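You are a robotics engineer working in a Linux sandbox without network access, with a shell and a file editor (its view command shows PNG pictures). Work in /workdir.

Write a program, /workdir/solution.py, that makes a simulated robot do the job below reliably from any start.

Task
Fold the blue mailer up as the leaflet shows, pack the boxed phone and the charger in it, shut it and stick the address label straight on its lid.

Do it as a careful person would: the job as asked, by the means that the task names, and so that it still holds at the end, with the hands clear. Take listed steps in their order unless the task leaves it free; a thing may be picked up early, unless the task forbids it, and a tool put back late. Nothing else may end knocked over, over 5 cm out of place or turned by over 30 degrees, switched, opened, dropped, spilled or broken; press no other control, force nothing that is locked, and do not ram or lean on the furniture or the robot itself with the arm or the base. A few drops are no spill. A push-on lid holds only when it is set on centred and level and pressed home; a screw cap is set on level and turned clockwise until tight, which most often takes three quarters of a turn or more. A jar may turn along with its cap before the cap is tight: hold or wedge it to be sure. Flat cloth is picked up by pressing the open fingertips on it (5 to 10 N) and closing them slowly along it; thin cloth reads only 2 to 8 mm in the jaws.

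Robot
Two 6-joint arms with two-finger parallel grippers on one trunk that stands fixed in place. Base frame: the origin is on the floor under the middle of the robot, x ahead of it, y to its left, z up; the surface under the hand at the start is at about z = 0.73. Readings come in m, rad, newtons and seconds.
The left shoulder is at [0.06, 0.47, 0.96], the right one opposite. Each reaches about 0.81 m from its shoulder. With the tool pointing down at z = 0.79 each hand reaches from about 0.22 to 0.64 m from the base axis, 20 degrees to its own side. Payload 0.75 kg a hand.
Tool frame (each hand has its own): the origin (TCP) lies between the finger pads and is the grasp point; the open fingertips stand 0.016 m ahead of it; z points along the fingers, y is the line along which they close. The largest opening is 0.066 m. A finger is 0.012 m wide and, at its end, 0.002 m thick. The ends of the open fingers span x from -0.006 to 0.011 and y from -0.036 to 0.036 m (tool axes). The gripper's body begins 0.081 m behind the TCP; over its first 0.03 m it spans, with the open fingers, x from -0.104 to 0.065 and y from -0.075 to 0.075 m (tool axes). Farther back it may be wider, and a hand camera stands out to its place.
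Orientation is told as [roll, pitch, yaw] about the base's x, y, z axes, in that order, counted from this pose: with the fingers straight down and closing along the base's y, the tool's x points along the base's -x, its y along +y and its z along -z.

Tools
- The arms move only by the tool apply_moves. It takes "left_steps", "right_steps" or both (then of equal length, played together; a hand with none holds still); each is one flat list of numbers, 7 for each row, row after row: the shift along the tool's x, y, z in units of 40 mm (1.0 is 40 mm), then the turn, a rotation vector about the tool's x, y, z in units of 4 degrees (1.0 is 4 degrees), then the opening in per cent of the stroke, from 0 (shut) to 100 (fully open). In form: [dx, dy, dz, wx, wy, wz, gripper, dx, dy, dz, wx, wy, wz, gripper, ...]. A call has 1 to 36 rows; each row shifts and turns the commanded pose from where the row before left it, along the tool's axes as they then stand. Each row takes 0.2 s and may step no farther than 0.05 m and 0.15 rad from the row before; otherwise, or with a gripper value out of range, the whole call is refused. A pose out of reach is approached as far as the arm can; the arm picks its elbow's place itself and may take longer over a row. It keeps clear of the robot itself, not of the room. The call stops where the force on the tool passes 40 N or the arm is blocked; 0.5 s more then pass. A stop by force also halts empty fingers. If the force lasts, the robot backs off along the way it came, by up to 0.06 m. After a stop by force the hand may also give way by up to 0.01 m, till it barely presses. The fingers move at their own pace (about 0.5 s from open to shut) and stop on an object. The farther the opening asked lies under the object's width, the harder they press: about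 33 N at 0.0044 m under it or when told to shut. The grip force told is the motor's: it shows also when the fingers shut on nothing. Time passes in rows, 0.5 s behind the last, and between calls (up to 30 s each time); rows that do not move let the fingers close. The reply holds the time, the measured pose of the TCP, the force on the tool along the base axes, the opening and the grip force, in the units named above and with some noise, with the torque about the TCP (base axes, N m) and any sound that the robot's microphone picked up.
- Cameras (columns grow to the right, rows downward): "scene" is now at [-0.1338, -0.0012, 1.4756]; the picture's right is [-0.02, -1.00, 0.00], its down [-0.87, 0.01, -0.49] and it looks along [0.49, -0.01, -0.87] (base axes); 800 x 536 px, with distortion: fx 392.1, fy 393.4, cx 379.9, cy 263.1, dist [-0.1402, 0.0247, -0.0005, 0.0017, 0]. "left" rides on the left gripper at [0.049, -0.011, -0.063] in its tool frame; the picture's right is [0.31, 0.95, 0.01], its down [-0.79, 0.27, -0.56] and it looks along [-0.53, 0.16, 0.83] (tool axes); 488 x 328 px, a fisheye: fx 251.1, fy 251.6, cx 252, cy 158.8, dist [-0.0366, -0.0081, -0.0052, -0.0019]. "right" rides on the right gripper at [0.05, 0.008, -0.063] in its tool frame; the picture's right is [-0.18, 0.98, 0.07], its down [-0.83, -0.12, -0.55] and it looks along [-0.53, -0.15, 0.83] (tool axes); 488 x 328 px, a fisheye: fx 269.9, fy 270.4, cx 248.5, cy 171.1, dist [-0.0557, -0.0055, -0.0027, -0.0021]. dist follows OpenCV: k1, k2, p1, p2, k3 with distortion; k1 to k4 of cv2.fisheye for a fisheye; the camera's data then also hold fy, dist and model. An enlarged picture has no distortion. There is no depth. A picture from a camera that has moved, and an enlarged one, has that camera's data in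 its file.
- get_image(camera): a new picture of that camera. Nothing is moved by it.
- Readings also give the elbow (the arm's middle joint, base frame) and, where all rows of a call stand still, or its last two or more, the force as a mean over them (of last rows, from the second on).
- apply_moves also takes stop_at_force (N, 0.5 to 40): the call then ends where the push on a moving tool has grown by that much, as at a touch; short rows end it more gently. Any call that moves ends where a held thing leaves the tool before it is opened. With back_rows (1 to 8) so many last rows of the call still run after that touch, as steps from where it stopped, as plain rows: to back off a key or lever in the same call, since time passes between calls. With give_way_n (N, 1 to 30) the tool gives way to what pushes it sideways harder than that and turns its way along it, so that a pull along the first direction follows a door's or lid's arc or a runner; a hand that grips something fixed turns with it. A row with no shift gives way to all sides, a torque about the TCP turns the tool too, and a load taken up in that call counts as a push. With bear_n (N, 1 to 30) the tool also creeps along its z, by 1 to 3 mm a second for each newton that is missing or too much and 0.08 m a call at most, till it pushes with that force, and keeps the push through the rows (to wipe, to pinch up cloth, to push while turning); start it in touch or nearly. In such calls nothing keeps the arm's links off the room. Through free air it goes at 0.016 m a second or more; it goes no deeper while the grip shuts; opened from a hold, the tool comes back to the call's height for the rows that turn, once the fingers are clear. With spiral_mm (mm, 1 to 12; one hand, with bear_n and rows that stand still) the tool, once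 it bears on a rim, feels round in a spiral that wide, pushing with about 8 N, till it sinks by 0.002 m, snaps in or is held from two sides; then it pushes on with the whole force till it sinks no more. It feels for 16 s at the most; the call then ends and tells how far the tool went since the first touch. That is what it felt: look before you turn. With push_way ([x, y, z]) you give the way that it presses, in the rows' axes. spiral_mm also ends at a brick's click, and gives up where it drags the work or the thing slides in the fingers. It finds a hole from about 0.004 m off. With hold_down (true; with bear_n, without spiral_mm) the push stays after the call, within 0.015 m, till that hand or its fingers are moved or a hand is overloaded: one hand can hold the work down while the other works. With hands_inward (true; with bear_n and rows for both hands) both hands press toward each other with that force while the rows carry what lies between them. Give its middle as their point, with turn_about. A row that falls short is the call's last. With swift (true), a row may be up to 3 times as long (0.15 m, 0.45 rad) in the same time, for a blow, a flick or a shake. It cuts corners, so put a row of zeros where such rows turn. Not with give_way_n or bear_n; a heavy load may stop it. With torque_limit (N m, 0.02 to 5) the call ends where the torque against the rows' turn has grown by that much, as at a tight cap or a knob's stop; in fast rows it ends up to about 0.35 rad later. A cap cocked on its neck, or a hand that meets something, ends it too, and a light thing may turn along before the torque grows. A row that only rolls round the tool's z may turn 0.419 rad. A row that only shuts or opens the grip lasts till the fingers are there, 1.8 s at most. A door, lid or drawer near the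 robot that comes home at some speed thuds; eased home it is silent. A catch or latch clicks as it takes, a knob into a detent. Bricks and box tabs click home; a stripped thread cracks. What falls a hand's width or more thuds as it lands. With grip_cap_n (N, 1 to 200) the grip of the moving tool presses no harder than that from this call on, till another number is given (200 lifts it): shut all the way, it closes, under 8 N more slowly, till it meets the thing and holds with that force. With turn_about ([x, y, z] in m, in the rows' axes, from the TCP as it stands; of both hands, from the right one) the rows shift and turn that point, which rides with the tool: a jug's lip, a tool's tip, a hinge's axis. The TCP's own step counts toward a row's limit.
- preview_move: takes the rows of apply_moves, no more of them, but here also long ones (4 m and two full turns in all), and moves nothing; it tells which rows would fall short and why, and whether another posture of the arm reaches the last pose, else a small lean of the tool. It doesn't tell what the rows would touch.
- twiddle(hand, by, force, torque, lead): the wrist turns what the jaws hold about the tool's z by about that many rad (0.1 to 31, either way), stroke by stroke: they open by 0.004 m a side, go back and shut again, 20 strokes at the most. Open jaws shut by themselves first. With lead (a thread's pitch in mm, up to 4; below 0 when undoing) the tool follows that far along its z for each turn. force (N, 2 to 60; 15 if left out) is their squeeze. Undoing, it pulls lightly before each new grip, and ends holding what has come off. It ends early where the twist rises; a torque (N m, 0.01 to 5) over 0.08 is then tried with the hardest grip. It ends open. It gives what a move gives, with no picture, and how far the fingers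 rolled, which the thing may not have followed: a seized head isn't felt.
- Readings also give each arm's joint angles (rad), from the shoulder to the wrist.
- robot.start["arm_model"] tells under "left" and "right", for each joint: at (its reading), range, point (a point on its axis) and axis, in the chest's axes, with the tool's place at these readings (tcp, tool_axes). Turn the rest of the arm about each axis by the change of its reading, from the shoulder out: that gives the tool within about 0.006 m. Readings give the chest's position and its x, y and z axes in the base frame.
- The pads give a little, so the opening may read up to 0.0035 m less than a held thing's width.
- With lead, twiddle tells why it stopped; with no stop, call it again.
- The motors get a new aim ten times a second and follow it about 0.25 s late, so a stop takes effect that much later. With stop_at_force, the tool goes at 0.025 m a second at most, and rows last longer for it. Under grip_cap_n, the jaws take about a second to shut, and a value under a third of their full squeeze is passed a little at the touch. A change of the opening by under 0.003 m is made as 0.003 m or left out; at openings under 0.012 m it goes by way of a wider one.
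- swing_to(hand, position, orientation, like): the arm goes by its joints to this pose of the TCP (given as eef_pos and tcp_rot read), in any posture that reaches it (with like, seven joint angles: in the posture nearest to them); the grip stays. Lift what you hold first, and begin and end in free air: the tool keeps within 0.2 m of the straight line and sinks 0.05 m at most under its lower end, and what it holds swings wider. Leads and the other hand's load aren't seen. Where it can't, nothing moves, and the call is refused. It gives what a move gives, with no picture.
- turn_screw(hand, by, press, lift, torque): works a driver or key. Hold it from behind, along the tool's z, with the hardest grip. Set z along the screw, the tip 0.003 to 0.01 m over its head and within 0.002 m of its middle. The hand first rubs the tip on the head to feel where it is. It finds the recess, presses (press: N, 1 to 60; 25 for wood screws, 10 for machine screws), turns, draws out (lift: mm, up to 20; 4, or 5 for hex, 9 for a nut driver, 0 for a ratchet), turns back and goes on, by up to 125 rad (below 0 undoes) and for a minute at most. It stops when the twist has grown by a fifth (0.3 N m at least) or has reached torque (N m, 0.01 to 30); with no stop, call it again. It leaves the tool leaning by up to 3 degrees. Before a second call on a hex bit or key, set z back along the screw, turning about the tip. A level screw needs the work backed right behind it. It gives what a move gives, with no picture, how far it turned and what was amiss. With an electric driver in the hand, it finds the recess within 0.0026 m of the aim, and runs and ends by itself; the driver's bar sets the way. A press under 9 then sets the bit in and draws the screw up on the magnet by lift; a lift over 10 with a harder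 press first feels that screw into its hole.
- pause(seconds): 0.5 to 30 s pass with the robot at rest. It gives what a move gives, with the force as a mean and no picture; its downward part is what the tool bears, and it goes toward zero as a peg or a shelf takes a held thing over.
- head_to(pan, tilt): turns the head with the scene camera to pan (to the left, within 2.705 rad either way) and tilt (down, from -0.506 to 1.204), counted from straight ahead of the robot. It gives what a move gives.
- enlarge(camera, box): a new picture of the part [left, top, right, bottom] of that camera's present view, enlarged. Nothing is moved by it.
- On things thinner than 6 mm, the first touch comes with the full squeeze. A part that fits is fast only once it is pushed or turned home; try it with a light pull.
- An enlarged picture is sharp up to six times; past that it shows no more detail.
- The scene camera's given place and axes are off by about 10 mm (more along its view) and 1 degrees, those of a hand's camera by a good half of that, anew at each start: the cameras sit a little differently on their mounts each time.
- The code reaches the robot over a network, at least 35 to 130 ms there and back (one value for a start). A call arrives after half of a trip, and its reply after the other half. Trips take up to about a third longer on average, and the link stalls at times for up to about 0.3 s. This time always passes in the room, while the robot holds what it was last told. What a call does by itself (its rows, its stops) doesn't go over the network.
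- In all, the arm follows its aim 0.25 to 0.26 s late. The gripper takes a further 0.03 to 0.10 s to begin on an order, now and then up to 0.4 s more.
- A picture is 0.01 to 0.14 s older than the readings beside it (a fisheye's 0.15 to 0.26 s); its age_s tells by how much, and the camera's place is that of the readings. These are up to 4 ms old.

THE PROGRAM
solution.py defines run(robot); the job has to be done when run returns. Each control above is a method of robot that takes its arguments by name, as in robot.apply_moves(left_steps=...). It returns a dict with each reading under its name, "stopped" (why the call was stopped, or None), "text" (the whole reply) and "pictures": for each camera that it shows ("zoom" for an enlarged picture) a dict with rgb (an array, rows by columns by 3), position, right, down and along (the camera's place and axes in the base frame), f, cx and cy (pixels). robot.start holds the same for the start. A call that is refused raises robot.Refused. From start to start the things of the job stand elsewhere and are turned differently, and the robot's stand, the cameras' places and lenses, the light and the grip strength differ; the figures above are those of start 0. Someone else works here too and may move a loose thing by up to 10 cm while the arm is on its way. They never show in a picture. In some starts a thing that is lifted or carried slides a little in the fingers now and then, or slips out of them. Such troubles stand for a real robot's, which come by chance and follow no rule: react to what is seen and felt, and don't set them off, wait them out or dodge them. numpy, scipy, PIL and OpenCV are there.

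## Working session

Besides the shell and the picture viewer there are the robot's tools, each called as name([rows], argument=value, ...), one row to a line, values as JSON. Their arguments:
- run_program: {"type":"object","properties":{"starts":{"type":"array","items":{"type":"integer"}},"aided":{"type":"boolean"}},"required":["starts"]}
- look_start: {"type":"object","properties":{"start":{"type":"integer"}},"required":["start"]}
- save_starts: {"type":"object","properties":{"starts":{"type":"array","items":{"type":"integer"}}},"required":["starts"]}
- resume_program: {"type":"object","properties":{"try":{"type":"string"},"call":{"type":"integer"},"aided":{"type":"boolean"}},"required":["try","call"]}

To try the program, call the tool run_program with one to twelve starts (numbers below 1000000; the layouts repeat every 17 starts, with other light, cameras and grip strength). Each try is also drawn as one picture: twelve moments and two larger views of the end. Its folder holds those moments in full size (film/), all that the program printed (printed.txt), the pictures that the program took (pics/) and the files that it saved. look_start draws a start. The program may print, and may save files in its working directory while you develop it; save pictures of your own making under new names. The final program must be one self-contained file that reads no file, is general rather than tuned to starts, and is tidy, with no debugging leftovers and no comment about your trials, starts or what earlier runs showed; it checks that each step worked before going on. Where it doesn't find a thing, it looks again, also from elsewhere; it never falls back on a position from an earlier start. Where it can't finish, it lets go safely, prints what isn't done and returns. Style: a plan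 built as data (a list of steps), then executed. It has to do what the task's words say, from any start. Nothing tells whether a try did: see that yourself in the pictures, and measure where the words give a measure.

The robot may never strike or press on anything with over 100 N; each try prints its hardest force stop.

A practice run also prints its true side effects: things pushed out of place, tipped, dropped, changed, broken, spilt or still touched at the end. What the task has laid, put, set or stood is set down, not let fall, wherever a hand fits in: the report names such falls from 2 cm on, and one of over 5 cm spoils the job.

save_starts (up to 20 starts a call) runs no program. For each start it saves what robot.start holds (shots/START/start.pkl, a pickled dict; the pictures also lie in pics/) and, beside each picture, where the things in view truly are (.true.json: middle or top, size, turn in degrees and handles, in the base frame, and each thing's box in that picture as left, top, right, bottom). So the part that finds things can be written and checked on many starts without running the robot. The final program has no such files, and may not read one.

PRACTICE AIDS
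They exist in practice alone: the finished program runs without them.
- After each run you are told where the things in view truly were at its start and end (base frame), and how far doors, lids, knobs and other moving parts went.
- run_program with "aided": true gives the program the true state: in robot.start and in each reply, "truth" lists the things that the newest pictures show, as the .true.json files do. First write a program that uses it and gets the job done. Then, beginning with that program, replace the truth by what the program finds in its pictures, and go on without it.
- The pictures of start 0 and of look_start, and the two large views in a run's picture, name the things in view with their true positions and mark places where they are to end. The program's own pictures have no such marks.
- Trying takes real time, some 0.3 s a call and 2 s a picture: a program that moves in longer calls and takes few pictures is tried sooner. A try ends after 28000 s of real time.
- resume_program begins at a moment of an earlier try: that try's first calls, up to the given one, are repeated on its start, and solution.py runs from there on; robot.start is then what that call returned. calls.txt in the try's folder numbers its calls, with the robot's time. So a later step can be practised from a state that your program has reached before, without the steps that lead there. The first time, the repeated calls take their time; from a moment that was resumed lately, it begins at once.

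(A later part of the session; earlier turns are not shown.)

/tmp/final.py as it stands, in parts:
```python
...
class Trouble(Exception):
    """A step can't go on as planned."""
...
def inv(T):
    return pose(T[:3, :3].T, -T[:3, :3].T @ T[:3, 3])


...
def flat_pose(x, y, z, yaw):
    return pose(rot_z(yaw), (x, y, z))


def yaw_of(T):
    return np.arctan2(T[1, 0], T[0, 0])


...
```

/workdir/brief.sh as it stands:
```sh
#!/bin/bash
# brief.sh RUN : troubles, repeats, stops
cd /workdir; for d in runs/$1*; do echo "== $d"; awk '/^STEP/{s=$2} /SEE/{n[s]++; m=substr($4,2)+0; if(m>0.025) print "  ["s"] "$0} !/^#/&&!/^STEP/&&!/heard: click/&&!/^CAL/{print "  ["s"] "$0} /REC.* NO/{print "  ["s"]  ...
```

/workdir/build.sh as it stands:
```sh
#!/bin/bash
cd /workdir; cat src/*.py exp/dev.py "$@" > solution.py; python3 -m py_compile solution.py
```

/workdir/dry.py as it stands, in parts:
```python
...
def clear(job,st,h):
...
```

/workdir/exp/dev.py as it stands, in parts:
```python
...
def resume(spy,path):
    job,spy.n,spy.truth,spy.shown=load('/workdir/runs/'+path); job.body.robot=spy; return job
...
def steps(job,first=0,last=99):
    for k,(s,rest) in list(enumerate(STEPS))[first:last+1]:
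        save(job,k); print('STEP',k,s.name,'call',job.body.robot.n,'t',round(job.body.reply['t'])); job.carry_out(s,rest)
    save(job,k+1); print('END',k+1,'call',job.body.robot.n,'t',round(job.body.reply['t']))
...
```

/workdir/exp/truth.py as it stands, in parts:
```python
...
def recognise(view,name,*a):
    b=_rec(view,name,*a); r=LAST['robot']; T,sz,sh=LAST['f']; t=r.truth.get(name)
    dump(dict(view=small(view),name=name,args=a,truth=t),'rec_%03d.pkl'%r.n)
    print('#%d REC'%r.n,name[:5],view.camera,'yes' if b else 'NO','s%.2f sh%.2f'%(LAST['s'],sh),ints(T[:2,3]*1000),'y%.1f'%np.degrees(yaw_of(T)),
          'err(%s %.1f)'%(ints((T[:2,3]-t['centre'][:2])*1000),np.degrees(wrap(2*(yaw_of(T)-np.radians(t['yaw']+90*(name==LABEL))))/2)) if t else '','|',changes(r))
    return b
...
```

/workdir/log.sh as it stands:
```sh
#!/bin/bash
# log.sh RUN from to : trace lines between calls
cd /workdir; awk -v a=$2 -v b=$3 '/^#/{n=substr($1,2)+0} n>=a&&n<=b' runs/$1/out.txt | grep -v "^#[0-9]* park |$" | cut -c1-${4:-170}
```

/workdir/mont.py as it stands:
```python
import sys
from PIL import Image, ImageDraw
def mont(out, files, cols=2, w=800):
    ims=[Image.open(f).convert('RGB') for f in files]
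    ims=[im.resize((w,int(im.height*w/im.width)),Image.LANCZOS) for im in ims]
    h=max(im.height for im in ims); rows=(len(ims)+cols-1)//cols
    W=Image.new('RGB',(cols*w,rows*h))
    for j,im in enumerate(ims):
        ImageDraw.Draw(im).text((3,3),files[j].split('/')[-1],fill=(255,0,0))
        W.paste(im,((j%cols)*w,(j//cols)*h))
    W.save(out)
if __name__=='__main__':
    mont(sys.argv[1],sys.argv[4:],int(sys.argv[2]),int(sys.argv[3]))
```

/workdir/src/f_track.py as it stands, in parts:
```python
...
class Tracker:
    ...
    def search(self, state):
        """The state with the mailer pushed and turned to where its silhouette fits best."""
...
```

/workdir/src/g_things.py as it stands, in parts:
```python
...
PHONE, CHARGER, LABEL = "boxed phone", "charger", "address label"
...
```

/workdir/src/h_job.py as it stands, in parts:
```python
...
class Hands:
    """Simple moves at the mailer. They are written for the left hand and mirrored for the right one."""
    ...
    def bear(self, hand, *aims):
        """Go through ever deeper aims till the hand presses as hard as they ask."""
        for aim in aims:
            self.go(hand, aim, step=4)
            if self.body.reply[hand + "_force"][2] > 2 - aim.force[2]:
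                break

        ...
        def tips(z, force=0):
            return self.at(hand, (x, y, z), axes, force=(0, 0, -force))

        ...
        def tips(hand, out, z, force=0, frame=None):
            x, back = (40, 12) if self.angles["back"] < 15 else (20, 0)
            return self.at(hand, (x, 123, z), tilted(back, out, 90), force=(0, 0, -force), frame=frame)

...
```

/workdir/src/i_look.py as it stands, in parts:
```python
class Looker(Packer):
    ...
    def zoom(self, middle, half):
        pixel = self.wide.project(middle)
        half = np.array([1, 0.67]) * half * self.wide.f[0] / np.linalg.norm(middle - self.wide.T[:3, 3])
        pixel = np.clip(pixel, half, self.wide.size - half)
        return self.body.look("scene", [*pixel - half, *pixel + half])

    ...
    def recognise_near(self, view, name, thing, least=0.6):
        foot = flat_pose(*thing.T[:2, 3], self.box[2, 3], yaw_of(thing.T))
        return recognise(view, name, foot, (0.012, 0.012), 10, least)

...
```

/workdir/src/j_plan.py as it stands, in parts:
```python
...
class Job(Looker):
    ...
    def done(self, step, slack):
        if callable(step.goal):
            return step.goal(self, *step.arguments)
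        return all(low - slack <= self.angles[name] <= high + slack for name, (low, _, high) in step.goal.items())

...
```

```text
truly, parts that move: blue mailer front wall turns from 90 (shut) to 0 (open) degrees: 0 at the start, 0 to 143 on the way, 89.3 at the end; blue mailer back wall turns from 90 (shut) to 0 (open) degrees: -0 at the start, -0 to 137.8 on the way, 91.1 at the end; blue mailer right outer wall turns from 90 (shut) to 0 (open) degrees: -0 at the start, -0 to 90.6 on the way, 89.5 at the end; blue mailer right front ear turns from 90 (shut) to 0 (open) degrees: -0 at the start, -18.7 to 169.8 on the way, 89.4 at the end; blue mailer right back ear turns from 90 (shut) to 0 (open) degrees: 0 at the start, -1.3 to 163.8 on the way, 89.5 at the end; blue mailer right wall top turns from 90 (shut) to 0 (open) degrees: -0 at the start, -0 to 95.7 on the way, 90.5 at the end; blue mailer left inner wall turns from 90 (shut) to 0 (open) degrees: -0 at the start, -0 to 110.5 on the way, 85.1 at the end; blue mailer left outer wall turns from 90 (shut) to 0 (open) degrees: -0 at the start, -1.4 to 90.4 on the way, 89.6 at the end

start 122: the program ran to its end; ended at 1224 s after 439 calls; force stops 0; side effects: none; picture: runs/090_start122/film.png
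truly, at the start (base frame, m): blue mailer middle [0.335, 0.025, 0.737], turned -100.0 degrees; boxed phone middle [0.576, 0.292, 0.744], turned 131.0 degrees; blue mailer inside top [0.339, 0.024, 0.738], turned -100.0 degrees; charger middle [0.388, 0.339, 0.744], turned 124.0 degrees; address label middle [0.278, -0.305, 0.811], turned -94.0 degrees; blue mailer right outer wall middle [0.313, -0.096, 0.737], turned to -0.0 degrees (shut 90.0, open 0.0); blue mailer right back ear middle [0.393, -0.1, 0.737], turned to 0.0 degrees (shut 90.0, open 0.0); blue mailer right wall top middle [0.307, -0.129, 0.737], turned to -0.0 degrees (shut 90.0, open 0.0); blue mailer right inner wall middle [0.302, -0.16, 0.737], turned to -0.0 degrees (shut 90.0, open 0.0); blue mailer right front ear middle [0.237, -0.072, 0.737], turned to -0.0 degrees (shut 90.0, open 0.0); blue mailer back wall middle [0.415, 0.011, 0.737], turned to -0.0 degrees (shut 90.0, open 0.0); blue mailer right lid wing middle [0.475, -0.105, 0.737], turned to 0.0 degrees (shut 90.0, open 0.0); blue mailer left inner wall middle [0.368, 0.21, 0.737], turned to -0.0 degrees (shut 90.0, open 0.0); blue mailer front wall middle [0.255, 0.039, 0.737], turned to 0.0 degrees (shut 90.0, open 0.0); blue mailer left wall top middle [0.362, 0.178, 0.737], turned to -0.0 degrees (shut 90.0, open 0.0); blue mailer lid middle [0.493, -0.003, 0.737], turned to -0.0 degrees (shut 90.0, open 0.0)
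truly, at the end (base frame, m): blue mailer middle [0.33, 0.15, 0.737], turned -82.0 degrees; charger middle [0.334, 0.13, 0.764], turned 96.0 degrees; address label middle [0.333, 0.131, 0.795], turned -82.0 degrees; blue mailer right wall top middle [0.343, 0.061, 0.796], turned to 94.1 degrees (shut 90.0, open 0.0); blue mailer left wall top middle [0.317, 0.239, 0.796], turned to 93.9 degrees (shut 90.0, open 0.0); blue mailer right outer wall middle [0.344, 0.057, 0.767], turned to 89.6 degrees (shut 90.0, open 0.0); blue mailer left outer wall middle [0.317, 0.242, 0.767], turned to 89.6 degrees (shut 90.0, open 0.0); blue mailer right front ear middle [0.314, 0.056, 0.765], turned to 89.7 degrees (shut 90.0, open 0.0); blue mailer left front ear middle [0.288, 0.235, 0.765], turned to 89.4 degrees (shut 90.0, open 0.0); blue mailer right inner wall middle [0.343, 0.064, 0.767], turned to 85.2 degrees (shut 90.0, open 0.0); blue mailer right lid wing middle [0.343, 0.069, 0.772], turned to 90.9 degrees (shut 90.0, open 0.0); blue mailer left inner wall middle [0.318, 0.235, 0.767], turned to 85.4 degrees (shut 90.0, open 0.0); blue mailer left lid wing middle [0.32, 0.23, 0.772], turned to 93.1 degrees (shut 90.0, open 0.0); blue mailer lid middle [0.331, 0.15, 0.794], turned to 91.4 degrees (shut 90.0, open 0.0); blue mailer tuck flap middle [0.282, 0.143, 0.765], turned to 88.2 degrees (shut 90.0, open 0.0); blue mailer front wall middle [0.279, 0.142, 0.766], turned to 89.3 degrees (shut 90.0, open 0.0)
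truly, parts that move: blue mailer right outer wall turns from 90 (shut) to 0 (open) degrees: -0 at the start, -0 to 90.4 on the way, 89.6 at the end; blue mailer right back ear turns from 90 (shut) to 0 (open) degrees: 0 at the start, -1.3 to 170 on the way, 89.9 at the end; blue mailer right wall top turns from 90 (shut) to 0 (open) degrees: -0 at the start, -0 to 94.9 on the way, 94.1 at the end; blue mailer right inner wall turns from 90 (shut) to 0 (open) degrees: -0 at the start, -0 to 110.2 on the way, 85.2 at the end; blue mailer right front ear turns from 90 (shut) to 0 (open) degrees: -0 at the start, -17.1 to 170.5 on the way, 89.7 at the end; blue mailer back wall turns from 90 (shut) to 0 (open) degrees: -0 at the start, -0 to 108.5 on the way, 91.1 at the end; blue mailer right lid wing turns from 90 (shut) to 0 (open) degrees: 0 at the start, -0.7 to 157.1 on the way, 90.9 at the end; blue mailer left inner wall turns from 90 (shut) to 0 (open) degrees: -0 at the start, -0 to 110.3 on the way, 85.4 at the end
```

```bash
cd /workdir && cat src/*.py > solution.py; ./brief.sh 090 150; for d in runs/090*; do echo $d $(grep -h "roll_side" $d/out.txt | sed 's/.* g\([0-9.]*\).*/\1/' | tr '\n' ' '); done; grep -h "REC addre" runs/090*/out.txt | cut -c1-90 | awk 'NR%7<5 && NR%7>1' | head -40
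```

```text
== runs/090_start105
  [23] END 24 call 446 t 1251
== runs/090_start107
  [23] END 24 call 476 t 1274
== runs/090_start109
  [23] END 24 call 448 t 1213
== runs/090_start114
  [21]    STOP 386 stopped in row 9 (left hand): the held thing left the tool; the commanded pose is now the measured one
  [23] END 24 call 443 t 1205
== runs/090_start115
  [21]    STOP 392 stopped in row 8 (left hand): the held thing left the tool; the commanded pose is now the measured one
  [23] END 24 call 450 t 1233
== runs/090_start116
  [12]    STOP 256 stopped in row 5 (right hand): the held thing left the tool; the commanded pose is now the measured one
  [21]    STOP 385 stopped in row 8 (left hand): the held thing left the tool; the commanded pose is now the measured one
  [23] END 24 call 443 t 1224
== runs/090_start117
  [17]    STOP 347 stopped in row 4 (left hand): the held thing left the tool; the commanded pose is now the measured one
  [17] pack the charger: stopped in row 4 (left hand): the held thing left the tool
  [17] #354 REC charg scene NO s0.28 sh0.63 379 -54 y90.3 err(78 -378 -65.7) | 
  [17]    STOP 362 stopped in row 7 (left hand): the held thing left the tool; the commanded pose is now the measured one
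  [17] pack the charger: stopped in row 7 (left hand): the held thing left the tool
  [17] #369 REC charg scene NO s0.27 sh0.58 379 -58 y90.1 err(52 -323 -35.9) | 
  [17] #371 REC charg left NO s0.05 sh0.12 294 311 y-34.7 err(-33 46 19.3) | 
  [17] pack the charger: the charger has been moved
  [17] #378 REC charg scene NO s0.25 sh0.62 379 -56 y90.1 err(52 -321 -35.9) | 
  [21]    STOP 438 stopped in row 9 (left hand): the held thing left the tool; the commanded pose is now the measured one
  [23] END 24 call 495 t 1284
== runs/090_start118
  [] #56 REC boxed left NO s0.13 sh0.22 462 235 y-19.1 err(-36 71 -1.1) | 
  [] find the things and make room: the boxed phone has been moved
  [16]    STOP 350 stopped in row 9 (left hand): the held thing left the tool; the commanded pose is now the measured one
  [16] pack the boxed phone: stopped in row 9 (left hand): the held thing left the tool
  [16] #357 REC boxed scene NO s0.93 sh0.93 369 -3 y89.3 err(-70 -287 -42.7) | 
  [16] #359 REC boxed left NO s0.24 sh0.28 506 333 y-27.4 err(67 49 20.6) | 
  [16] pack the boxed phone: the boxed phone has been moved
  [16] #366 REC boxed scene NO s0.93 sh0.87 369 -3 y89.3 err(-70 -287 -42.7) | 
  [21]    STOP 441 stopped in row 8 (left hand): the held thing left the tool; the commanded pose is now the measured one
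  [23] END 24 call 499 t 1308
== runs/090_start119
  [21]    STOP 394 stopped in row 8 (left hand): the held thing left the tool; the commanded pose is now the measured one
  [21]    STOP 395 stopped in row 1 (left hand): the held thing left the tool; the commanded pose is now the measured one
  [23] END 24 call 452 t 1242
== runs/090_start120
  [16]    STOP 355 stopped in row 4 (left hand): the held thing left the tool; the commanded pose is now the measured one
  [16] pack the boxed phone: stopped in row 4 (left hand): the held thing left the tool
  [16] #362 REC boxed scene NO s0.91 sh0.90 361 -3 y89.6 err(-89 -397 -38.4) | 
  [21]    STOP 440 stopped in row 8 (left hand): the held thing left the tool; the commanded pose is now the measured one
  [21]    STOP 441 stopped in row 1 (left hand): the held thing left the tool; the commanded pose is now the measured one
  [23] END 24 call 498 t 1291
== runs/090_start121
  [23] END 24 call 449 t 1230
== runs/090_start122
  [23] END 24 call 439 t 1223
runs/090_start105 0.0 16.5 25.2 8.1 8.3 8.3 1.8 1.8 0.0 17.5 24.9 8.1 8.3 8.3 1.9 1.9
runs/090_start107 0.0 19.3 24.6 8.3 8.3 8.3 1.8 1.8 0.0 19.3 24.8 8.3 8.3 8.3 1.8 1.8
runs/090_start109 0.0 18.6 25.4 17.7 9.3 8.4 8.4 1.9 1.9 0.0 20.5 25.4 19.2 9.3 8.4 8.4 1.9 1.9
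runs/090_start114 0.0 17.9 24.6 8.0 8.3 8.3 1.6 1.6 0.0 19.1 24.6 8.0 8.3 8.3 1.2 1.2
runs/090_start115 0.0 18.9 24.8 8.3 8.3 8.3 1.5 1.5 0.0 19.2 24.5 8.3 8.3 8.3 1.3 1.3
runs/090_start116 0.0 14.1 24.0 8.1 8.1 8.1 1.8 1.8 0.0 18.4 24.9 8.3 8.3 8.3 2.5 2.5
runs/090_start117 0.0 19.0 25.1 8.2 8.3 8.3 2.9 2.9 0.0 19.7 24.8 8.2 8.3 8.3 1.8 1.8
runs/090_start118 0.0 18.0 25.0 8.3 8.3 8.3 2.7 2.7 0.0 19.9 24.8 8.3 8.4 8.4 1.1 1.1
runs/090_start119 0.0 18.9 25.1 8.4 8.4 8.4 2.2 2.2 0.0 20.0 24.8 8.4 8.4 8.4 1.6 1.6
runs/090_start120 0.0 16.3 24.5 8.2 8.2 8.2 2.6 2.6 0.0 17.3 25.2 8.2 8.2 8.2 1.4 1.4
runs/090_start121 0.0 18.7 25.3 8.1 8.4 8.4 2.6 2.6 0.0 19.4 24.6 8.1 8.4 8.4 1.1 1.1
runs/090_start122 0.0 18.1 25.3 8.3 8.3 8.3 1.1 1.1 0.0 20.1 25.6 8.3 8.3 8.3 2.1 2.1
#34 REC addre scene yes s0.98 sh1.00 276 -301 y-4.7 err(-2 4 -0.7) | 
#411 REC addre scene yes s0.98 sh1.00 275 -301 y-4.6 err(-3 4 -0.6) | 
#417 REC addre scene yes s0.46 sh0.88 311 152 y5.0 err(-2 2 -2.0) | 
#34 REC addre scene yes s0.97 sh1.00 433 -209 y-23.0 err(5 6 1.0) | 
#441 REC addre scene yes s0.97 sh1.00 433 -209 y-23.0 err(5 6 1.0) | 
#447 REC addre scene yes s0.66 sh0.92 316 130 y10.7 err(-1 3 -2.3) | 
#34 REC addre scene yes s0.95 sh1.00 438 -301 y6.7 err(-4 7 -0.3) | 
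#411 REC addre scene yes s0.97 sh1.00 438 -301 y6.7 err(-4 7 -0.3) | 
#417 REC addre scene yes s0.66 sh0.95 337 62 y4.3 err(-1 6 -3.7) | 
#34 REC addre scene yes s0.97 sh1.00 473 -284 y-4.5 err(-1 4 0.5) | 
#408 REC addre scene yes s0.98 sh1.00 473 -284 y-4.5 err(-1 4 0.5) | 
#414 REC addre scene yes s0.79 sh0.95 343 67 y4.3 err(1 3 -2.7) | 
#34 REC addre scene yes s0.98 sh1.00 449 -446 y-16.6 err(-9 -2 -0.6) | 
#415 REC addre scene yes s0.98 sh1.00 449 -446 y-16.7 err(-9 -2 -0.7) | 
#421 REC addre scene yes s0.74 sh0.95 341 -20 y1.6 err(-4 -2 -4.4) | 
#34 REC addre scene yes s0.96 sh1.00 485 -384 y11.9 err(7 5 0.9) | 
#408 REC addre scene yes s0.96 sh1.00 485 -384 y12.0 err(7 5 1.0) | 
#414 REC addre scene yes s0.66 sh0.88 340 -9 y2.1 err(-2 2 -1.9) | 
#34 REC addre scene yes s0.96 sh1.00 461 -368 y-24.1 err(-7 7 -0.1) | 
#460 REC addre scene yes s0.96 sh1.00 461 -368 y-24.1 err(-7 7 -0.1) | 
#466 REC addre scene yes s0.72 sh0.97 353 10 y-0.3 err(-3 4 -2.3) | 
#34 REC addre scene yes s0.97 sh1.00 513 -294 y-12.1 err(0 3 -0.1) | 
#63 REC addre scene yes s0.95 sh1.00 514 -294 y-12.1 err(1 3 -0.1) | 
#64 REC addre scene yes s0.97 sh1.00 514 -294 y-12.1 err(1 3 -0.1) | 
#499 REC addre scene yes s1.00 sh1.00 336 44 y3.9 err(-2 1 0.9) | 
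#33 REC addre scene yes s0.96 sh1.00 405 -346 y7.1 err(1 1 0.1) | 
#34 REC addre scene yes s0.95 sh1.00 405 -346 y7.1 err(1 1 0.1) | 
#452 REC addre scene yes s1.00 sh1.00 337 40 y4.4 err(0 -1 0.4) | 
#33 REC addre scene yes s0.90 sh0.97 503 -305 y40.6 err(-4 3 -0.4) | 
#34 REC addre scene yes s0.89 sh0.97 503 -305 y40.7 err(-4 3 -0.3) | 
#498 REC addre scene yes s1.00 sh1.00 326 71 y5.2 err(-3 1 0.2) | 
#33 REC addre scene yes s0.94 sh1.00 456 -347 y-24.7 err(-2 -4 -0.7) | 
#34 REC addre scene yes s0.97 sh1.00 455 -347 y-24.8 err(-3 -4 -0.8) | 
#449 REC addre scene yes s1.00 sh1.00 346 24 y3.7 err(3 -5 -1.3) | 
#33 REC addre scene yes s0.98 sh1.00 276 -303 y-4.5 err(-2 2 -0.5) | 
#34 REC addre scene yes s0.98 sh1.00 276 -303 y-4.6 err(-2 2 -0.6) | 
#439 REC addre scene yes s1.00 sh1.00 333 132 y8.0 err(0 1 -0.0) | 
```

```bash
cd /workdir && tail -110 runs/086_start105/calls.txt | grep -n -v apply_moves | tr '\n' ';'; ls runs/086_start105/pics/*.png | tail -16
```

```text
5:358 1010.3 s pause;7:360 1014.1 s enlarge;11:364 1029.1 s pause;14:367 1036.3 s enlarge;22:375 1061.5 s pause;25:378 1068.7 s enlarge;45:398 1127.2 s pause;49:402 1134.0 s enlarge;50:403 1134.6 s enlarge;53:406 1144.0 s enlarge;59:412 1159.9 s enlarge;63:416 1166.5 s enlarge;64:417 1167.2 s enlarge;66:419 1172.8 s enlarge;69:422 1177.0 s enlarge;70:423 1178.6 s enlarge;72:425 1182.6 s enlarge;73:426 1183.3 s enlarge;75:428 1189.2 s enlarge;81:434 1205.3 s enlarge;99:452 1255.2 s enlarge;100:453 1255.9 s enlarge;104:457 1270.1 s pause;105:458 1270.2 s enlarge;109:462 1277.0 s enlarge;110:463 1277.6 s enlarge;runs/086_start105/pics/460_zoom.png
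runs/086_start105/pics/466_zoom.png
runs/086_start105/pics/470_zoom.png
runs/086_start105/pics/471_zoom.png
runs/086_start105/pics/473_zoom.png
runs/086_start105/pics/476_zoom.png
runs/086_start105/pics/477_zoom.png
runs/086_start105/pics/479_zoom.png
runs/086_start105/pics/480_zoom.png
runs/086_start105/pics/483_zoom.png
runs/086_start105/pics/489_zoom.png
runs/086_start105/pics/508_zoom.png
runs/086_start105/pics/509_zoom.png
runs/086_start105/pics/514_zoom.png
runs/086_start105/pics/518_zoom.png
runs/086_start105/pics/519_zoom.png
```

```bash
cd /workdir && P=runs/086_start105/pics; python3 mont.py /tmp/m.png 3 520 $P/460_zoom.png $P/466_zoom.png $P/473_zoom.png $P/477_zoom.png $P/483_zoom.png $P/489_zoom.png; ./log.sh 090_start105 405 420; cat src/g_things.py
```

```text
#405 let_go L[-27 68 118] e[0 3 -2] F[0 0 -4] g0.0 |
#407 SEE t1152 m0.000 box(307 170 y6.8) err(0 0 -0.5) L93/91 T90 | 
STEP 22 stick the address label on call 408 t 1153
#410 close_in R[-130 -500 77] e[-1 0 1] F[-2 0 2] g21.1 |
#411 REC addre scene yes s0.98 sh1.00 275 -301 y-4.6 err(-3 4 -0.6) | 
#412 peel R[-123 -478 75] e[-3 -1 0] F[-2 -1 1] g21.1 |
#413 peel R[-124 -476 76] e[-4 1 1] F[-4 -1 8] g1.6 | lab(277 -305 814 y-4 t0)
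#414 peel R[-121 -477 116] e[0 0 0] F[0 0 -4] g0.0 | lab(279 -311 834 y-1 t45)
#415 peel R[-121 -477 146] e[0 1 1] F[1 0 -4] g0.0 | lab(279 -311 865 y-1 t46)
#416 lay_label R[-31 -34 106] e[-2 1 0] F[-3 -4 2] g0.0 | lab(313 150 832 y7 t21)
#417 REC addre scene yes s0.46 sh0.88 311 152 y5.0 err(-2 2 -2.0) | 
#418 lay_label L[2 40 70] e[1 1 0] F[1 -1 2] g40.6 |
#419 lay_label L[1 41 62] e[0 2 1] F[-1 3 15] g40.3 | L92
#420 lay_label R[-36 -31 72] e[-3 1 -1] F[-2 -4 3] g0.0 | lab(309 153 803 y5 t13)


# The phone, the charger and the label's feeder

PHONE, CHARGER, LABEL = "boxed phone", "charger", "address label"
FEEDER_HEIGHT = 0.0755


class Block(namedtuple("Block", "T size")):
    """An upright cuboid; T is the pose of the middle of its top, with x along its length."""

    def clearance(self, points):
        inside = apply(inv(self.T), points)
        return np.maximum((np.abs(inside[..., :2]) - self.size[:2] / 2).max(-1), inside[..., 2])

    def points(self):
        return apply(self.T, wireframe(cuboid((-500, 500), (-500, 500), (-1000, 0)) * self.size))


def feeder_of(label):
    return Block(label.T @ pose(p=mm(45, 0, 0)), mm(118, 120, 75))


PLATFORM = Block(pose(p=(-0.31, 0, 0.833)), np.array([1.0, 2.0, 0.1]))
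PLATFORM_EDGE = cuboid((100, 192), (-550, 550), (833,))
BACKDROP = Block(pose(p=(1.1, 0, 1.1)), np.array([1.0, 2.0, 0.4]))

# A thing's usual size, the height of the outline that it shows and that outline's size, and its least contrast.
Look = namedtuple("Look", "size height outline contrast")
LOOKS = {PHONE: Look(mm(132, 56, 17), 0.017, mm(132, 56), 0.06),
         CHARGER: Look(mm(57, 41, 17), 0.0085, mm(62, 46), 0.4),
         LABEL: Look(mm(76, 56, 0), FEEDER_HEIGHT, mm(76, 56), 0.4)}


def standing_out(name, rgb):
    """A picture in which the thing is lighter than what lies round it."""
    red, green, blue = np.moveaxis(np.log(cv2.GaussianBlur(rgb, (0, 0), 0.7) + 10), -1, 0)
    if name == PHONE:
        return (green + blue) / 2 + np.clip(2 * (np.minimum(green, blue) - red) - 0.1, 0, 0.4)
    if name == CHARGER:
        return -np.where(blue_mask(rgb), np.percentile(blue, 70), np.maximum(red, blue))
    return red


def find_outline(view, name, T, reach, turns):
    """The best place for a thing's outline in the plane of T, within reach of it, and how well its four sides show."""
    look, cell = LOOKS[name], 0.002
    light, (a, b) = standing_out(name, view.rgb), np.round(look.outline / 2 / cell).astype(int)
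    band = 3 if name == CHARGER else 1
    half = np.hypot(*reach) + look.outline[0] / 2 + 0.02
    grid = np.stack([*np.meshgrid(*[np.arange(-half, half, cell)] * 2, [0], indexing="ij")], -1)[:, :, 0]
    best = (-np.inf, T)
    for yaw in np.radians(turns):
        places = grid @ rot_z(yaw).T
        pixels = view.project(apply(T, places))
        top, seen = sample(light, pixels), view.inside(pixels) & (sample(np.uint8(view.hidden), pixels) == 0)
        sides = []
        for (axis, far, length), s in product(((0, a, (2 * b - 3, 1)), (1, b, (1, 2 * a - 3))), (1, -1)):
            step = np.tanh((np.roll(top, s * band, axis) - np.roll(top, -s * (band + 1), axis)) / look.contrast)
            sides.append(np.roll(cv2.blur(step * seen, length), -s * far, axis))
        within = (np.abs(places[..., :2]) <= reach).all(-1)
        score = np.where(within, 0.75 * np.mean(sides, 0) + 0.25 * np.min(sides, 0), -1)
        if score.max() > best[0]:
            best = (score.max(), T @ pose(rot_z(yaw), places.reshape(-1, 3)[score.argmax()]))
    return best[::-1]


def fit_outline(view, name, T, outline):
    """The exact pose and size of an outline that lies near T, and the share of it that shows."""
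    light, steps = standing_out(name, view.rgb), np.arange(-8, 8.01, 0.25)
    normals = np.repeat([EX, -EX, EY, -EY], [10, 10, 20, 20], 0)
    along = np.cross(EZ, normals) * np.concatenate([np.linspace(-0.8, 0.8, n) for n in (10, 10, 20, 20)])[:, None]
    size = 1000 * np.array([*outline, 0])
    for width in (5, 2.5):
        rim = (normals + along) * size / 2
        pixels = view.project(apply(T, (rim[:, None] + steps[:, None] * normals[:, None]) / 1000))
        fall = -8 * ndimage.gaussian_filter1d(sample(light, pixels), 2, axis=1, order=1) / LOOKS[name].contrast
        weighted = np.log1p(np.maximum(fall, 0)) / (1 + 0.3 * (steps / width) ** 2)
        good = (weighted.max(1) > 0.25) & view.inside(pixels).all(1)
        terms = np.column_stack([normals[:, :2], np.cross(rim, normals)[:, 2] / 50, np.abs(normals[:, :2]) / 2])[good]
        fit = least_squares(lambda x: np.r_[terms @ x - steps[weighted.argmax(1)][good], 0.02 * x[:3],
                                            np.tile(0.2 * (x[3:] + size[:2] - 1000 * outline), 6)],
                            np.zeros(5), loss="soft_l1" if width > 3 else "cauchy", f_scale=0.5)
        T, size = T @ flat_pose(*fit.x[:2] / 1000, 0, fit.x[2] / 50), size + [*fit.x[3:], 0]
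    return T, size[:2] / 1000, (np.abs(fit.fun[:good.sum()]) < 1).sum() / len(good)


def recognise(view, name, foot, reach, turn_range, least=0.6):
    """A thing as a block, if it shows within reach of the pose that its foot should have."""
    look = LOOKS[name]
    T, score = find_outline(view, name, foot @ pose(p=look.height * EZ), reach, span(-turn_range, turn_range, 3))
    T, outline, share = fit_outline(view, name, T, look.outline)
    inside = view.project(apply(T, cuboid(*[range(-300, 301, 100)] * 2, (0,)) * [*outline, 0]))
    if min(score, share) < least or lookup(np.float32(blue_mask(view.rgb)), inside).mean() > 0.35:
        return None
    return Block(T @ pose(p=max(0, look.size[2] - look.height) * EZ), look.size)
```

View /tmp/m.png

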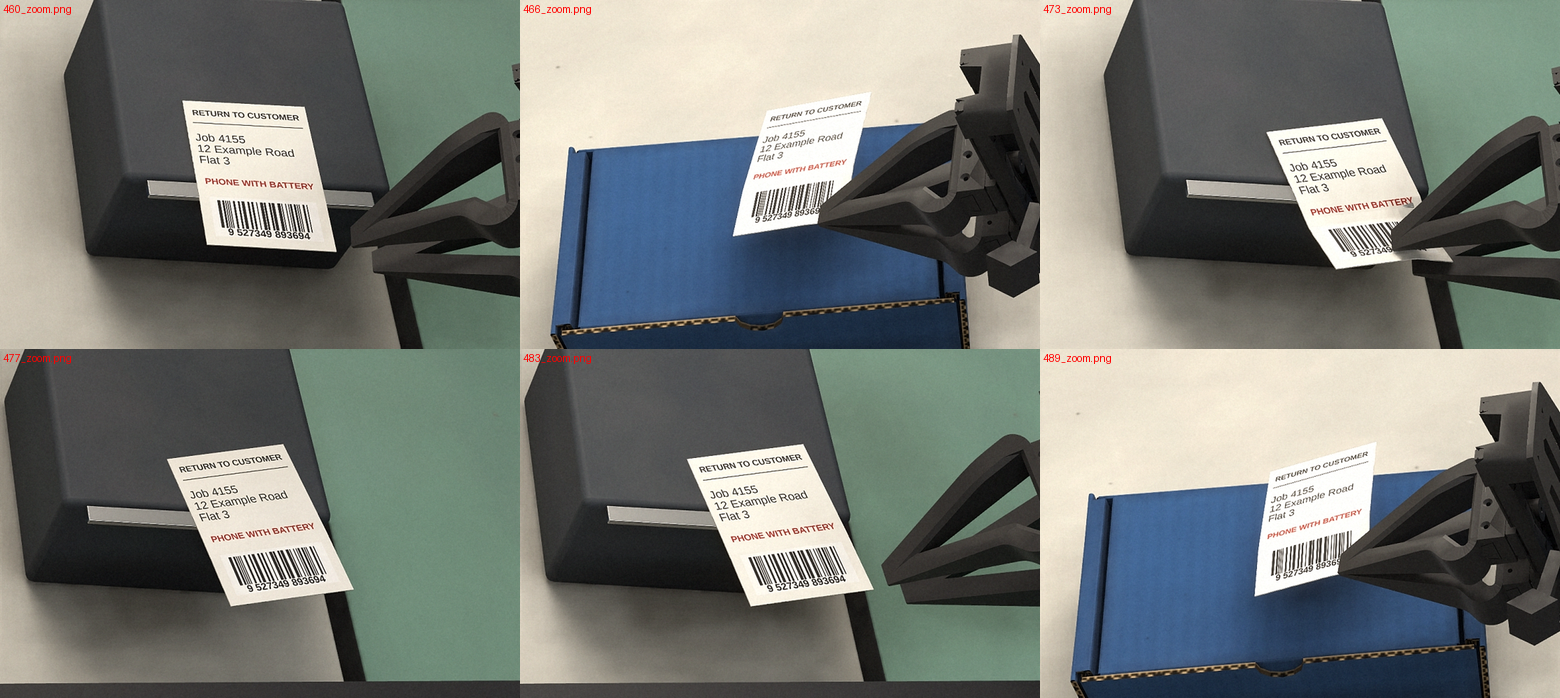

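```bash
cd /workdir && cat > /tmp/f.py <<'EOF'
import re,glob,collections,numpy as np
D=collections.defaultdict(list); S=[]
for f in sorted(glob.glob('runs/08[3-5]*/out.txt')+glob.glob('runs/09*/out.txt')):
    step='p'; cnt=collections.Counter(); prev=''
    for l in open(f):
        if l.startswith('STEP'): step=l.split()[1]; cnt.clear()
        if 'REC addre' in l and 'lay_label' in prev: S.append(float(re.search(r' s(-?[\d.]+)',l)[1]))
        prev=l
        m=re.match(r'#\d+ (\w+)',l)
        if not m: continue
        cnt[m[1]]+=1
        for h,F in re.findall(r'([LR])\[[^]]*\] e\[[^]]*\] F\[([^]]*)\]',l):
            D[(step,m[1],cnt[m[1]],h)].append((np.linalg.norm(list(map(float,F.split()))),f.split('/')[1]))
rows=[(max(v),k,np.mean([a for a,_ in v]),np.std([a for a,_ in v]),len(v)) for k,v in D.items()]
for r in sorted(rows,reverse=True)[:28]: print('%.0f %s'%r[0],r[1],'mean %.0f sd %.1f n%d'%r[2:])
print(sorted(S))
EOF
python3 /tmp/f.py; cat runs/086_start107/printed.txt; grep -n "clamp_ears\|crease_side\|STEP 10\|STEP 11" runs/090_start107/out.txt | cut -c1-140 | sed -n 6,22p
```

```text
37 090_start107 ('1', 'bear', 1, 'R') mean 28 sd 4.0 n22
34 090_start119 ('2', 'bear', 1, 'R') mean 26 sd 4.1 n22
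33 090_start107 ('4', 'bear', 1, 'R') mean 26 sd 3.2 n22
31 085_start44 ('10', 'bear', 1, 'R') mean 22 sd 4.1 n22
30 090_start118 ('3', 'bear', 1, 'R') mean 25 sd 2.7 n22
29 085_start27 ('6', 'fold_back_ear', 2, 'L') mean 21 sd 2.3 n22
28 090_start107 ('0', 'drag', 2, 'R') mean 19 sd 3.8 n22
28 090_start115 ('6', 'fold_back_ear', 3, 'L') mean 25 sd 1.2 n22
27 090_start115 ('5', 'fold_back_ear', 2, 'R') mean 21 sd 2.5 n22
27 085_start44 ('2', 'drag', 5, 'L') mean 24 sd 3.3 n3
27 090_start117 ('2', 'bear', 2, 'R') mean 25 sd 2.1 n7
27 090_start118 ('4', 'bear', 2, 'R') mean 27 sd 0.0 n1
27 085_start64 ('2', 'drag', 2, 'L') mean 20 sd 4.3 n22
27 085_start39 ('3', 'bear', 2, 'R') mean 24 sd 1.8 n6
27 085_start64 ('1', 'bear', 2, 'R') mean 25 sd 1.8 n2
27 085_start91 ('0', 'prise_wing', 4, 'L') mean 24 sd 1.6 n22
27 090_start117 ('10', 'clamp_ears', 2, 'L') mean 20 sd 3.3 n22
26 085_start44 ('2', 'drag', 2, 'R') mean 18 sd 3.5 n22
26 090_start115 ('9', 'open_lid_wide', 1, 'R') mean 22 sd 1.9 n22
26 090_start114 ('10', 'clamp_ears', 4, 'L') mean 20 sd 3.3 n22
26 090_start115 ('0', 'prise_wing', 5, 'L') mean 23 sd 1.7 n22
25 085_start83 ('13', 'bear', 1, 'L') mean 21 sd 2.3 n22
25 090_start107 ('5', 'fold_back_ear', 3, 'R') mean 22 sd 1.4 n22
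24 085_start39 ('10', 'crease_side', 3, 'L') mean 18 sd 2.9 n22
23 085_start39 ('13', 'crease_side', 3, 'R') mean 19 sd 2.4 n22
23 090_start107 ('9', 'carry', 1, 'L') mean 16 sd 4.4 n20
23 085_start83 ('2', 'bear', 3, 'R') mean 23 sd 0.0 n1
23 085_start64 ('p', 'slide', 2, 'L') mean 13 sd 4.8 n22
[0.42, 0.46, 0.46, 0.5, 0.54, 0.55, 0.56, 0.59, 0.64, 0.65, 0.66, 0.66, 0.66, 0.68, 0.72, 0.74, 0.76, 0.76, 0.78, 0.79, 0.79]
crease the right side wall: stopped in row 1 (left hand): the force on the tool passed its limit at 42 N (the readings are from after the stop)
The mailer is packed, shut and labelled.
225:STEP 10 crease the right side wall call 252 t 674
236:#263 clamp_ears L[11 92 9] e[1 2 -1] F[-3 2 2] g40.7 |
237:#264 clamp_ears L[11 92 4] e[0 2 0] F[-7 4 21] g40.7 |
241:#269 clamp_ears R[93 -109 115] e[2 1 1] F[5 6 -4] g2.0 | B87 L-35 rw8
242:#270 clamp_ears L[12 93 4] e[2 3 0] F[-4 2 18] g7.8 | lfe90 lbe87 box(355 85 732 y-9 t0)
243:#271 clamp_ears L[12 91 4] e[1 2 0] F[1 -2 13] g2.1 | lfe86
249:#279 crease_side L[1 -88 -7] e[1 5 -7] F[-3 6 2] g2.0 | F84 lfe89 lbe91 ro32 box(353 72 781 y-8 t32)
250:#280 crease_side L[1 -93 0] e[1 0 0] F[0 -1 2] g1.8 | ro6 box(356 85 741 y-8 t6)
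252:#282 crease_side L[12 90 4] e[2 1 0] F[2 -3 17] g1.8 | box(357 86 732 y-8 t0)
255:STEP 11 raise the right side wall call 284 t 769
290:#317 crease_side R[1 90 -6] e[1 -3 -6] F[-2 -10 1] g8.3 | lo33 lt2 box(322 3 783 y-8 t33)
291:#318 crease_side R[1 95 1] e[1 1 1] F[1 5 -3] g8.3 | lo6 box(320 -12 742 y-8 t6)
293:#320 crease_side R[-6 -93 19] e[0 1 -1] F[-1 0 19] g8.3 | box(320 -13 732 y-8 t0)
```

```bash
cd /workdir && for r in 086 090; do awk '{if($1>=236&&$1<=292) printf "%s:%.1f%s ", $1, $2-p, ($4=="apply_moves"?"":substr($4,1,2)); p=$2}' runs/${r}_start107/calls.txt; echo; echo; done; ./log.sh 090_start107 252 283 110 | grep -v park
```

```text
236:2.3 237:2.1 238:2.0 239:1.8 240:2.4 241:0.3en 242:8.1 243:3.6 244:1.2 245:7.5 246:2.5 247:1.7 248:1.4 249:2.6 250:3.1 251:1.6 252:1.3 253:4.9 254:4.5pa 255:2.6 256:1.6 257:1.8 258:2.2 259:1.8 260:7.4 261:1.4 262:0.1en 263:8.3 264:4.3 265:2.2 266:1.8 267:2.0 268:1.8 269:2.4 270:0.1en 271:8.1 272:3.6 273:1.2 274:7.4 275:3.4 276:1.8 277:2.2 278:2.2 279:3.0 280:0.9 281:2.2 282:1.8 283:1.4 284:1.8 285:7.5 286:1.3 287:0.9sw 288:0.8sw 289:0.0en 290:3.1 291:3.6 292:1.2 

236:2.5 237:1.7 238:1.4 239:2.8 240:3.6 241:1.6 242:1.4 243:5.4 244:4.6pa 245:2.6 246:1.6 247:1.7 248:2.2 249:1.8 250:7.6 251:1.4 252:0.1en 253:2.9 254:6.2 255:4.3 256:2.3 257:1.8 258:2.0 259:1.7 260:2.4 261:0.1en 262:8.2 263:3.6 264:1.2 265:7.4 266:3.4 267:1.8 268:1.5 269:2.2 270:3.1 271:1.6 272:1.4 273:1.8 274:7.4 275:5.4 276:2.8 277:1.2 278:7.6 279:0.8 280:2.4 281:2.8 282:1.8 283:1.8 284:0.0en 285:5.0 286:1.8 287:5.8 288:6.0 289:1.8 290:0.1en 291:5.2 292:7.5 

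#252 SEE t674 m0.000 box(383 99 y10.7) err(2 3 0.8) B78 L-38 rfe91/88 rbe89 | 
STEP 10 crease the right side wall call 252 t 674
#255 hold_front L[-50 53 21] e[2 0 -1] F[-2 4 3] g25.5 |
#256 hold_front L[-50 52 21] e[2 -1 -1] F[3 -3 13] g2.0 | F89 B76
#257 carry L[-60 60 20] e[3 1 -2] F[0 1 12] g2.0 | B74 box(356 86 732 y-7 t0)
#258 release L[-48 57 22] e[4 3 0] F[0 0 -4] g23.9 | F86
#259 release L[-51 77 87] e[1 1 -1] F[4 -3 -3] g23.9 |
#261 SEE t697 m0.003 box(357 89 y-7.4) err(2 4 0.9) B74/74 | 
#263 clamp_ears L[11 92 9] e[1 2 -1] F[-3 2 2] g40.7 |
#264 clamp_ears L[11 92 4] e[0 2 0] F[-7 4 21] g40.7 |
#266 pinch_wing R[134 -148 136] e[1 0 1] F[-3 -3 0] g42.8 |
#267 pinch_wing R[120 -107 103] e[2 0 2] F[0 0 2] g42.8 |
#268 pinch_wing R[115 -107 106] e[1 1 0] F[5 7 -5] g2.0 | L-40 rw25
#269 clamp_ears R[93 -109 115] e[2 1 1] F[5 6 -4] g2.0 | B87 L-35 rw8
#270 clamp_ears L[12 93 4] e[2 3 0] F[-4 2 18] g7.8 | lfe90 lbe87 box(355 85 732 y-9 t0)
#271 clamp_ears L[12 91 4] e[1 2 0] F[1 -2 13] g2.1 | lfe86
#272 release R[91 -110 115] e[1 1 2] F[4 3 -4] g19.9 | rw11
#273 release R[110 -168 151] e[2 -1 1] F[5 4 -3] g19.9 |
#276 hold_down R[-20 -147 9] e[0 -2 0] F[0 0 2] g0.0 |
#277 bear R[-21 -149 4] e[-1 -4 0] F[-3 -6 25] g0.0 |
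#279 crease_side L[1 -88 -7] e[1 5 -7] F[-3 6 2] g2.0 | F84 lfe89 lbe91 ro32 box(353 72 781 y-8 t32)
#280 crease_side L[1 -93 0] e[1 0 0] F[0 -1 2] g1.8 | ro6 box(356 85 741 y-8 t6)
#281 let_go R[-17 -166 75] e[1 -1 1] F[1 4 -3] g0.0 | ro10
#282 crease_side L[12 90 4] e[2 1 0] F[2 -3 17] g1.8 | box(357 86 732 y-8 t0)
```

```bash
cd /workdir && ./ed <<'EOF'
sub('h','''        self.bear(hand, tips(4, force), tips(2, force))
''','''        self.bear(hand, *[tips(z, force) for z in (5.5, 4, 2)])
''')
sub('i','''        thing = recognise(view, name, foot, reach, turn_range, 0.56 if name == CHARGER else 0.42)
''','''        thing = recognise(view, name, foot, reach, turn_range, {CHARGER: 0.56, PHONE: 0.42, LABEL: 0.28}[name])
''')
sub('i','''        if not label:
            raise Trouble("the label isn't in the fingers")
        return frame @ inv(flat_pose(*label.T[:2, 3], 0, yaw_of(label.T) + np.radians(1.8)))
''','''        if label:
            return frame @ inv(flat_pose(*label.T[:2, 3], 0, yaw_of(label.T) + np.radians(1.8)))
        if self.recognise_near(self.zoom(self.things[LABEL].T[:3, 3], 0.12), LABEL, self.things[LABEL]):
            raise Trouble("the label is still on its feeder")
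        return frame
''')
sub('j','''        for attempt in range(4):
            try:
                self.make_room''','''        for attempt in range(6):
            try:
                self.make_room''')
sub('j','''            if self.done(step, attempt):
                return
        raise Trouble("it didn't work in four tries")''','''            if self.done(step, min(attempt, 3)):
                return
        raise Trouble("it didn't work in six tries")''')
EOF
grep "STEP 12\|STEP 15" runs/090_start109/out.txt
cat > exp/r.py <<'EOF'
SHOW={'release','roll_side'}; FOCUS[:]=[0,-40,40,170]
def main(robot):
    job=resume(robot,'090_start109/ck_12.pkl'); n=[0]; g=Hands.gripped
    def gripped(self,hand,what,*a):
        if what=='rolled wall' and n[0]==0: n[0]=1; raise Trouble('test')
        return g(self,hand,what,*a)
    Hands.gripped=gripped
    steps(job,12,12)
EOF
./build.sh exp/truth.py exp/r.py
```

```text
STEP 12 roll and lock the right side wall call 255 t 722
STEP 15 roll and lock the left side wall call 295 t 827
```

resume_program(try="090_start109", call=255, aided=true)

```text
start 109: the program ran to its end; ended at 1123 s after 201 calls; force stops 5, the hardest at 52 N; side effects: none; picture: runs/091_start109/film.png
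truly, at the start (base frame, m): blue mailer middle [0.326, -0.028, 0.729], turned -94.0 degrees; boxed phone middle [0.386, 0.406, 0.736], turned -134.0 degrees; blue mailer inside top [0.33, -0.028, 0.73], turned -94.0 degrees; charger middle [0.543, 0.123, 0.736], turned 65.0 degrees; address label middle [0.442, -0.308, 0.803], turned -83.0 degrees; blue mailer left inner wall middle [0.338, 0.16, 0.729], turned to -0.0 degrees (shut 90.0, open 0.0); blue mailer left wall top middle [0.336, 0.128, 0.729], turned to -0.0 degrees (shut 90.0, open 0.0); blue mailer left back ear middle [0.413, 0.08, 0.729], turned to 0.0 degrees (shut 90.0, open 0.0); blue mailer left outer wall middle [0.334, 0.095, 0.729], turned to -0.0 degrees (shut 90.0, open 0.0); blue mailer right outer wall middle [0.319, -0.15, 0.729], turned to -0.0 degrees (shut 90.0, open 0.0); blue mailer right back ear middle [0.399, -0.145, 0.729], turned to 0.0 degrees (shut 90.0, open 0.0); blue mailer right wall top middle [0.317, -0.183, 0.729], turned to -0.0 degrees (shut 90.0, open 0.0); blue mailer right front ear middle [0.24, -0.135, 0.729], turned to -0.0 degrees (shut 90.0, open 0.0); blue mailer left lid wing middle [0.493, 0.066, 0.729], turned to 0.0 degrees (shut 90.0, open 0.0); blue mailer back wall middle [0.407, -0.033, 0.729], turned to -0.0 degrees (shut 90.0, open 0.0); blue mailer right inner wall middle [0.315, -0.215, 0.729], turned to -0.0 degrees (shut 90.0, open 0.0)
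truly, at the end (base frame, m): blue mailer middle [0.375, 0.058, 0.729], turned -98.0 degrees; boxed phone middle [0.386, 0.406, 0.736], turned -134.0 degrees; blue mailer inside top [0.379, 0.057, 0.73], turned -98.0 degrees; charger middle [0.546, 0.279, 0.736], turned 65.0 degrees; address label middle [0.442, -0.308, 0.803], turned -83.0 degrees; blue mailer right wall top middle [0.357, -0.071, 0.778], turned to 47.5 degrees (shut 90.0, open 0.0); blue mailer right inner wall middle [0.361, -0.044, 0.792], turned to 59.7 degrees (shut 90.0, open 0.0); blue mailer left inner wall middle [0.401, 0.244, 0.729], turned to -0.0 degrees (shut 90.0, open 0.0); blue mailer left wall top middle [0.396, 0.212, 0.729], turned to 0.2 degrees (shut 90.0, open 0.0); blue mailer right outer wall middle [0.359, -0.053, 0.752], turned to 50.7 degrees (shut 90.0, open 0.0); blue mailer right lid wing middle [0.457, -0.058, 0.824], turned to 7.9 degrees (shut 90.0, open 0.0); blue mailer left lid wing middle [0.486, 0.147, 0.823], turned to 2.1 degrees (shut 90.0, open 0.0); blue mailer right front ear middle [0.331, -0.026, 0.759], turned to 93.1 degrees (shut 90.0, open 0.0); blue mailer left front ear middle [0.355, 0.152, 0.759], turned to 87.3 degrees (shut 90.0, open 0.0); blue mailer left outer wall middle [0.392, 0.179, 0.729], turned to 0.0 degrees (shut 90.0, open 0.0); blue mailer right back ear middle [0.397, -0.037, 0.761], turned to 87.6 degrees (shut 90.0, open 0.0)
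truly, parts that move: blue mailer left inner wall turns from 90 (shut) to 0 (open) degrees: -0 at the start, -0 to -0 on the way, -0 at the end; blue mailer left wall top turns from 90 (shut) to 0 (open) degrees: -0 at the start, -0 to 0.3 on the way, 0.2 at the end; blue mailer left back ear turns from 90 (shut) to 0 (open) degrees: 0 at the start, -6.7 to 163.9 on the way, 87.2 at the end; blue mailer left outer wall turns from 90 (shut) to 0 (open) degrees: -0 at the start, -0 to 1.4 on the way, 0 at the end; blue mailer right outer wall turns from 90 (shut) to 0 (open) degrees: -0 at the start, -0 to 90.6 on the way, 50.7 at the end; blue mailer right back ear turns from 90 (shut) to 0 (open) degrees: 0 at the start, -1.2 to 168.6 on the way, 87.6 at the end; blue mailer right wall top turns from 90 (shut) to 0 (open) degrees: -0 at the start, -0 to 90 on the way, 47.5 at the end; blue mailer right front ear turns from 90 (shut) to 0 (open) degrees: -0 at the start, -12.1 to 161.5 on the way, 93.1 at the end
```

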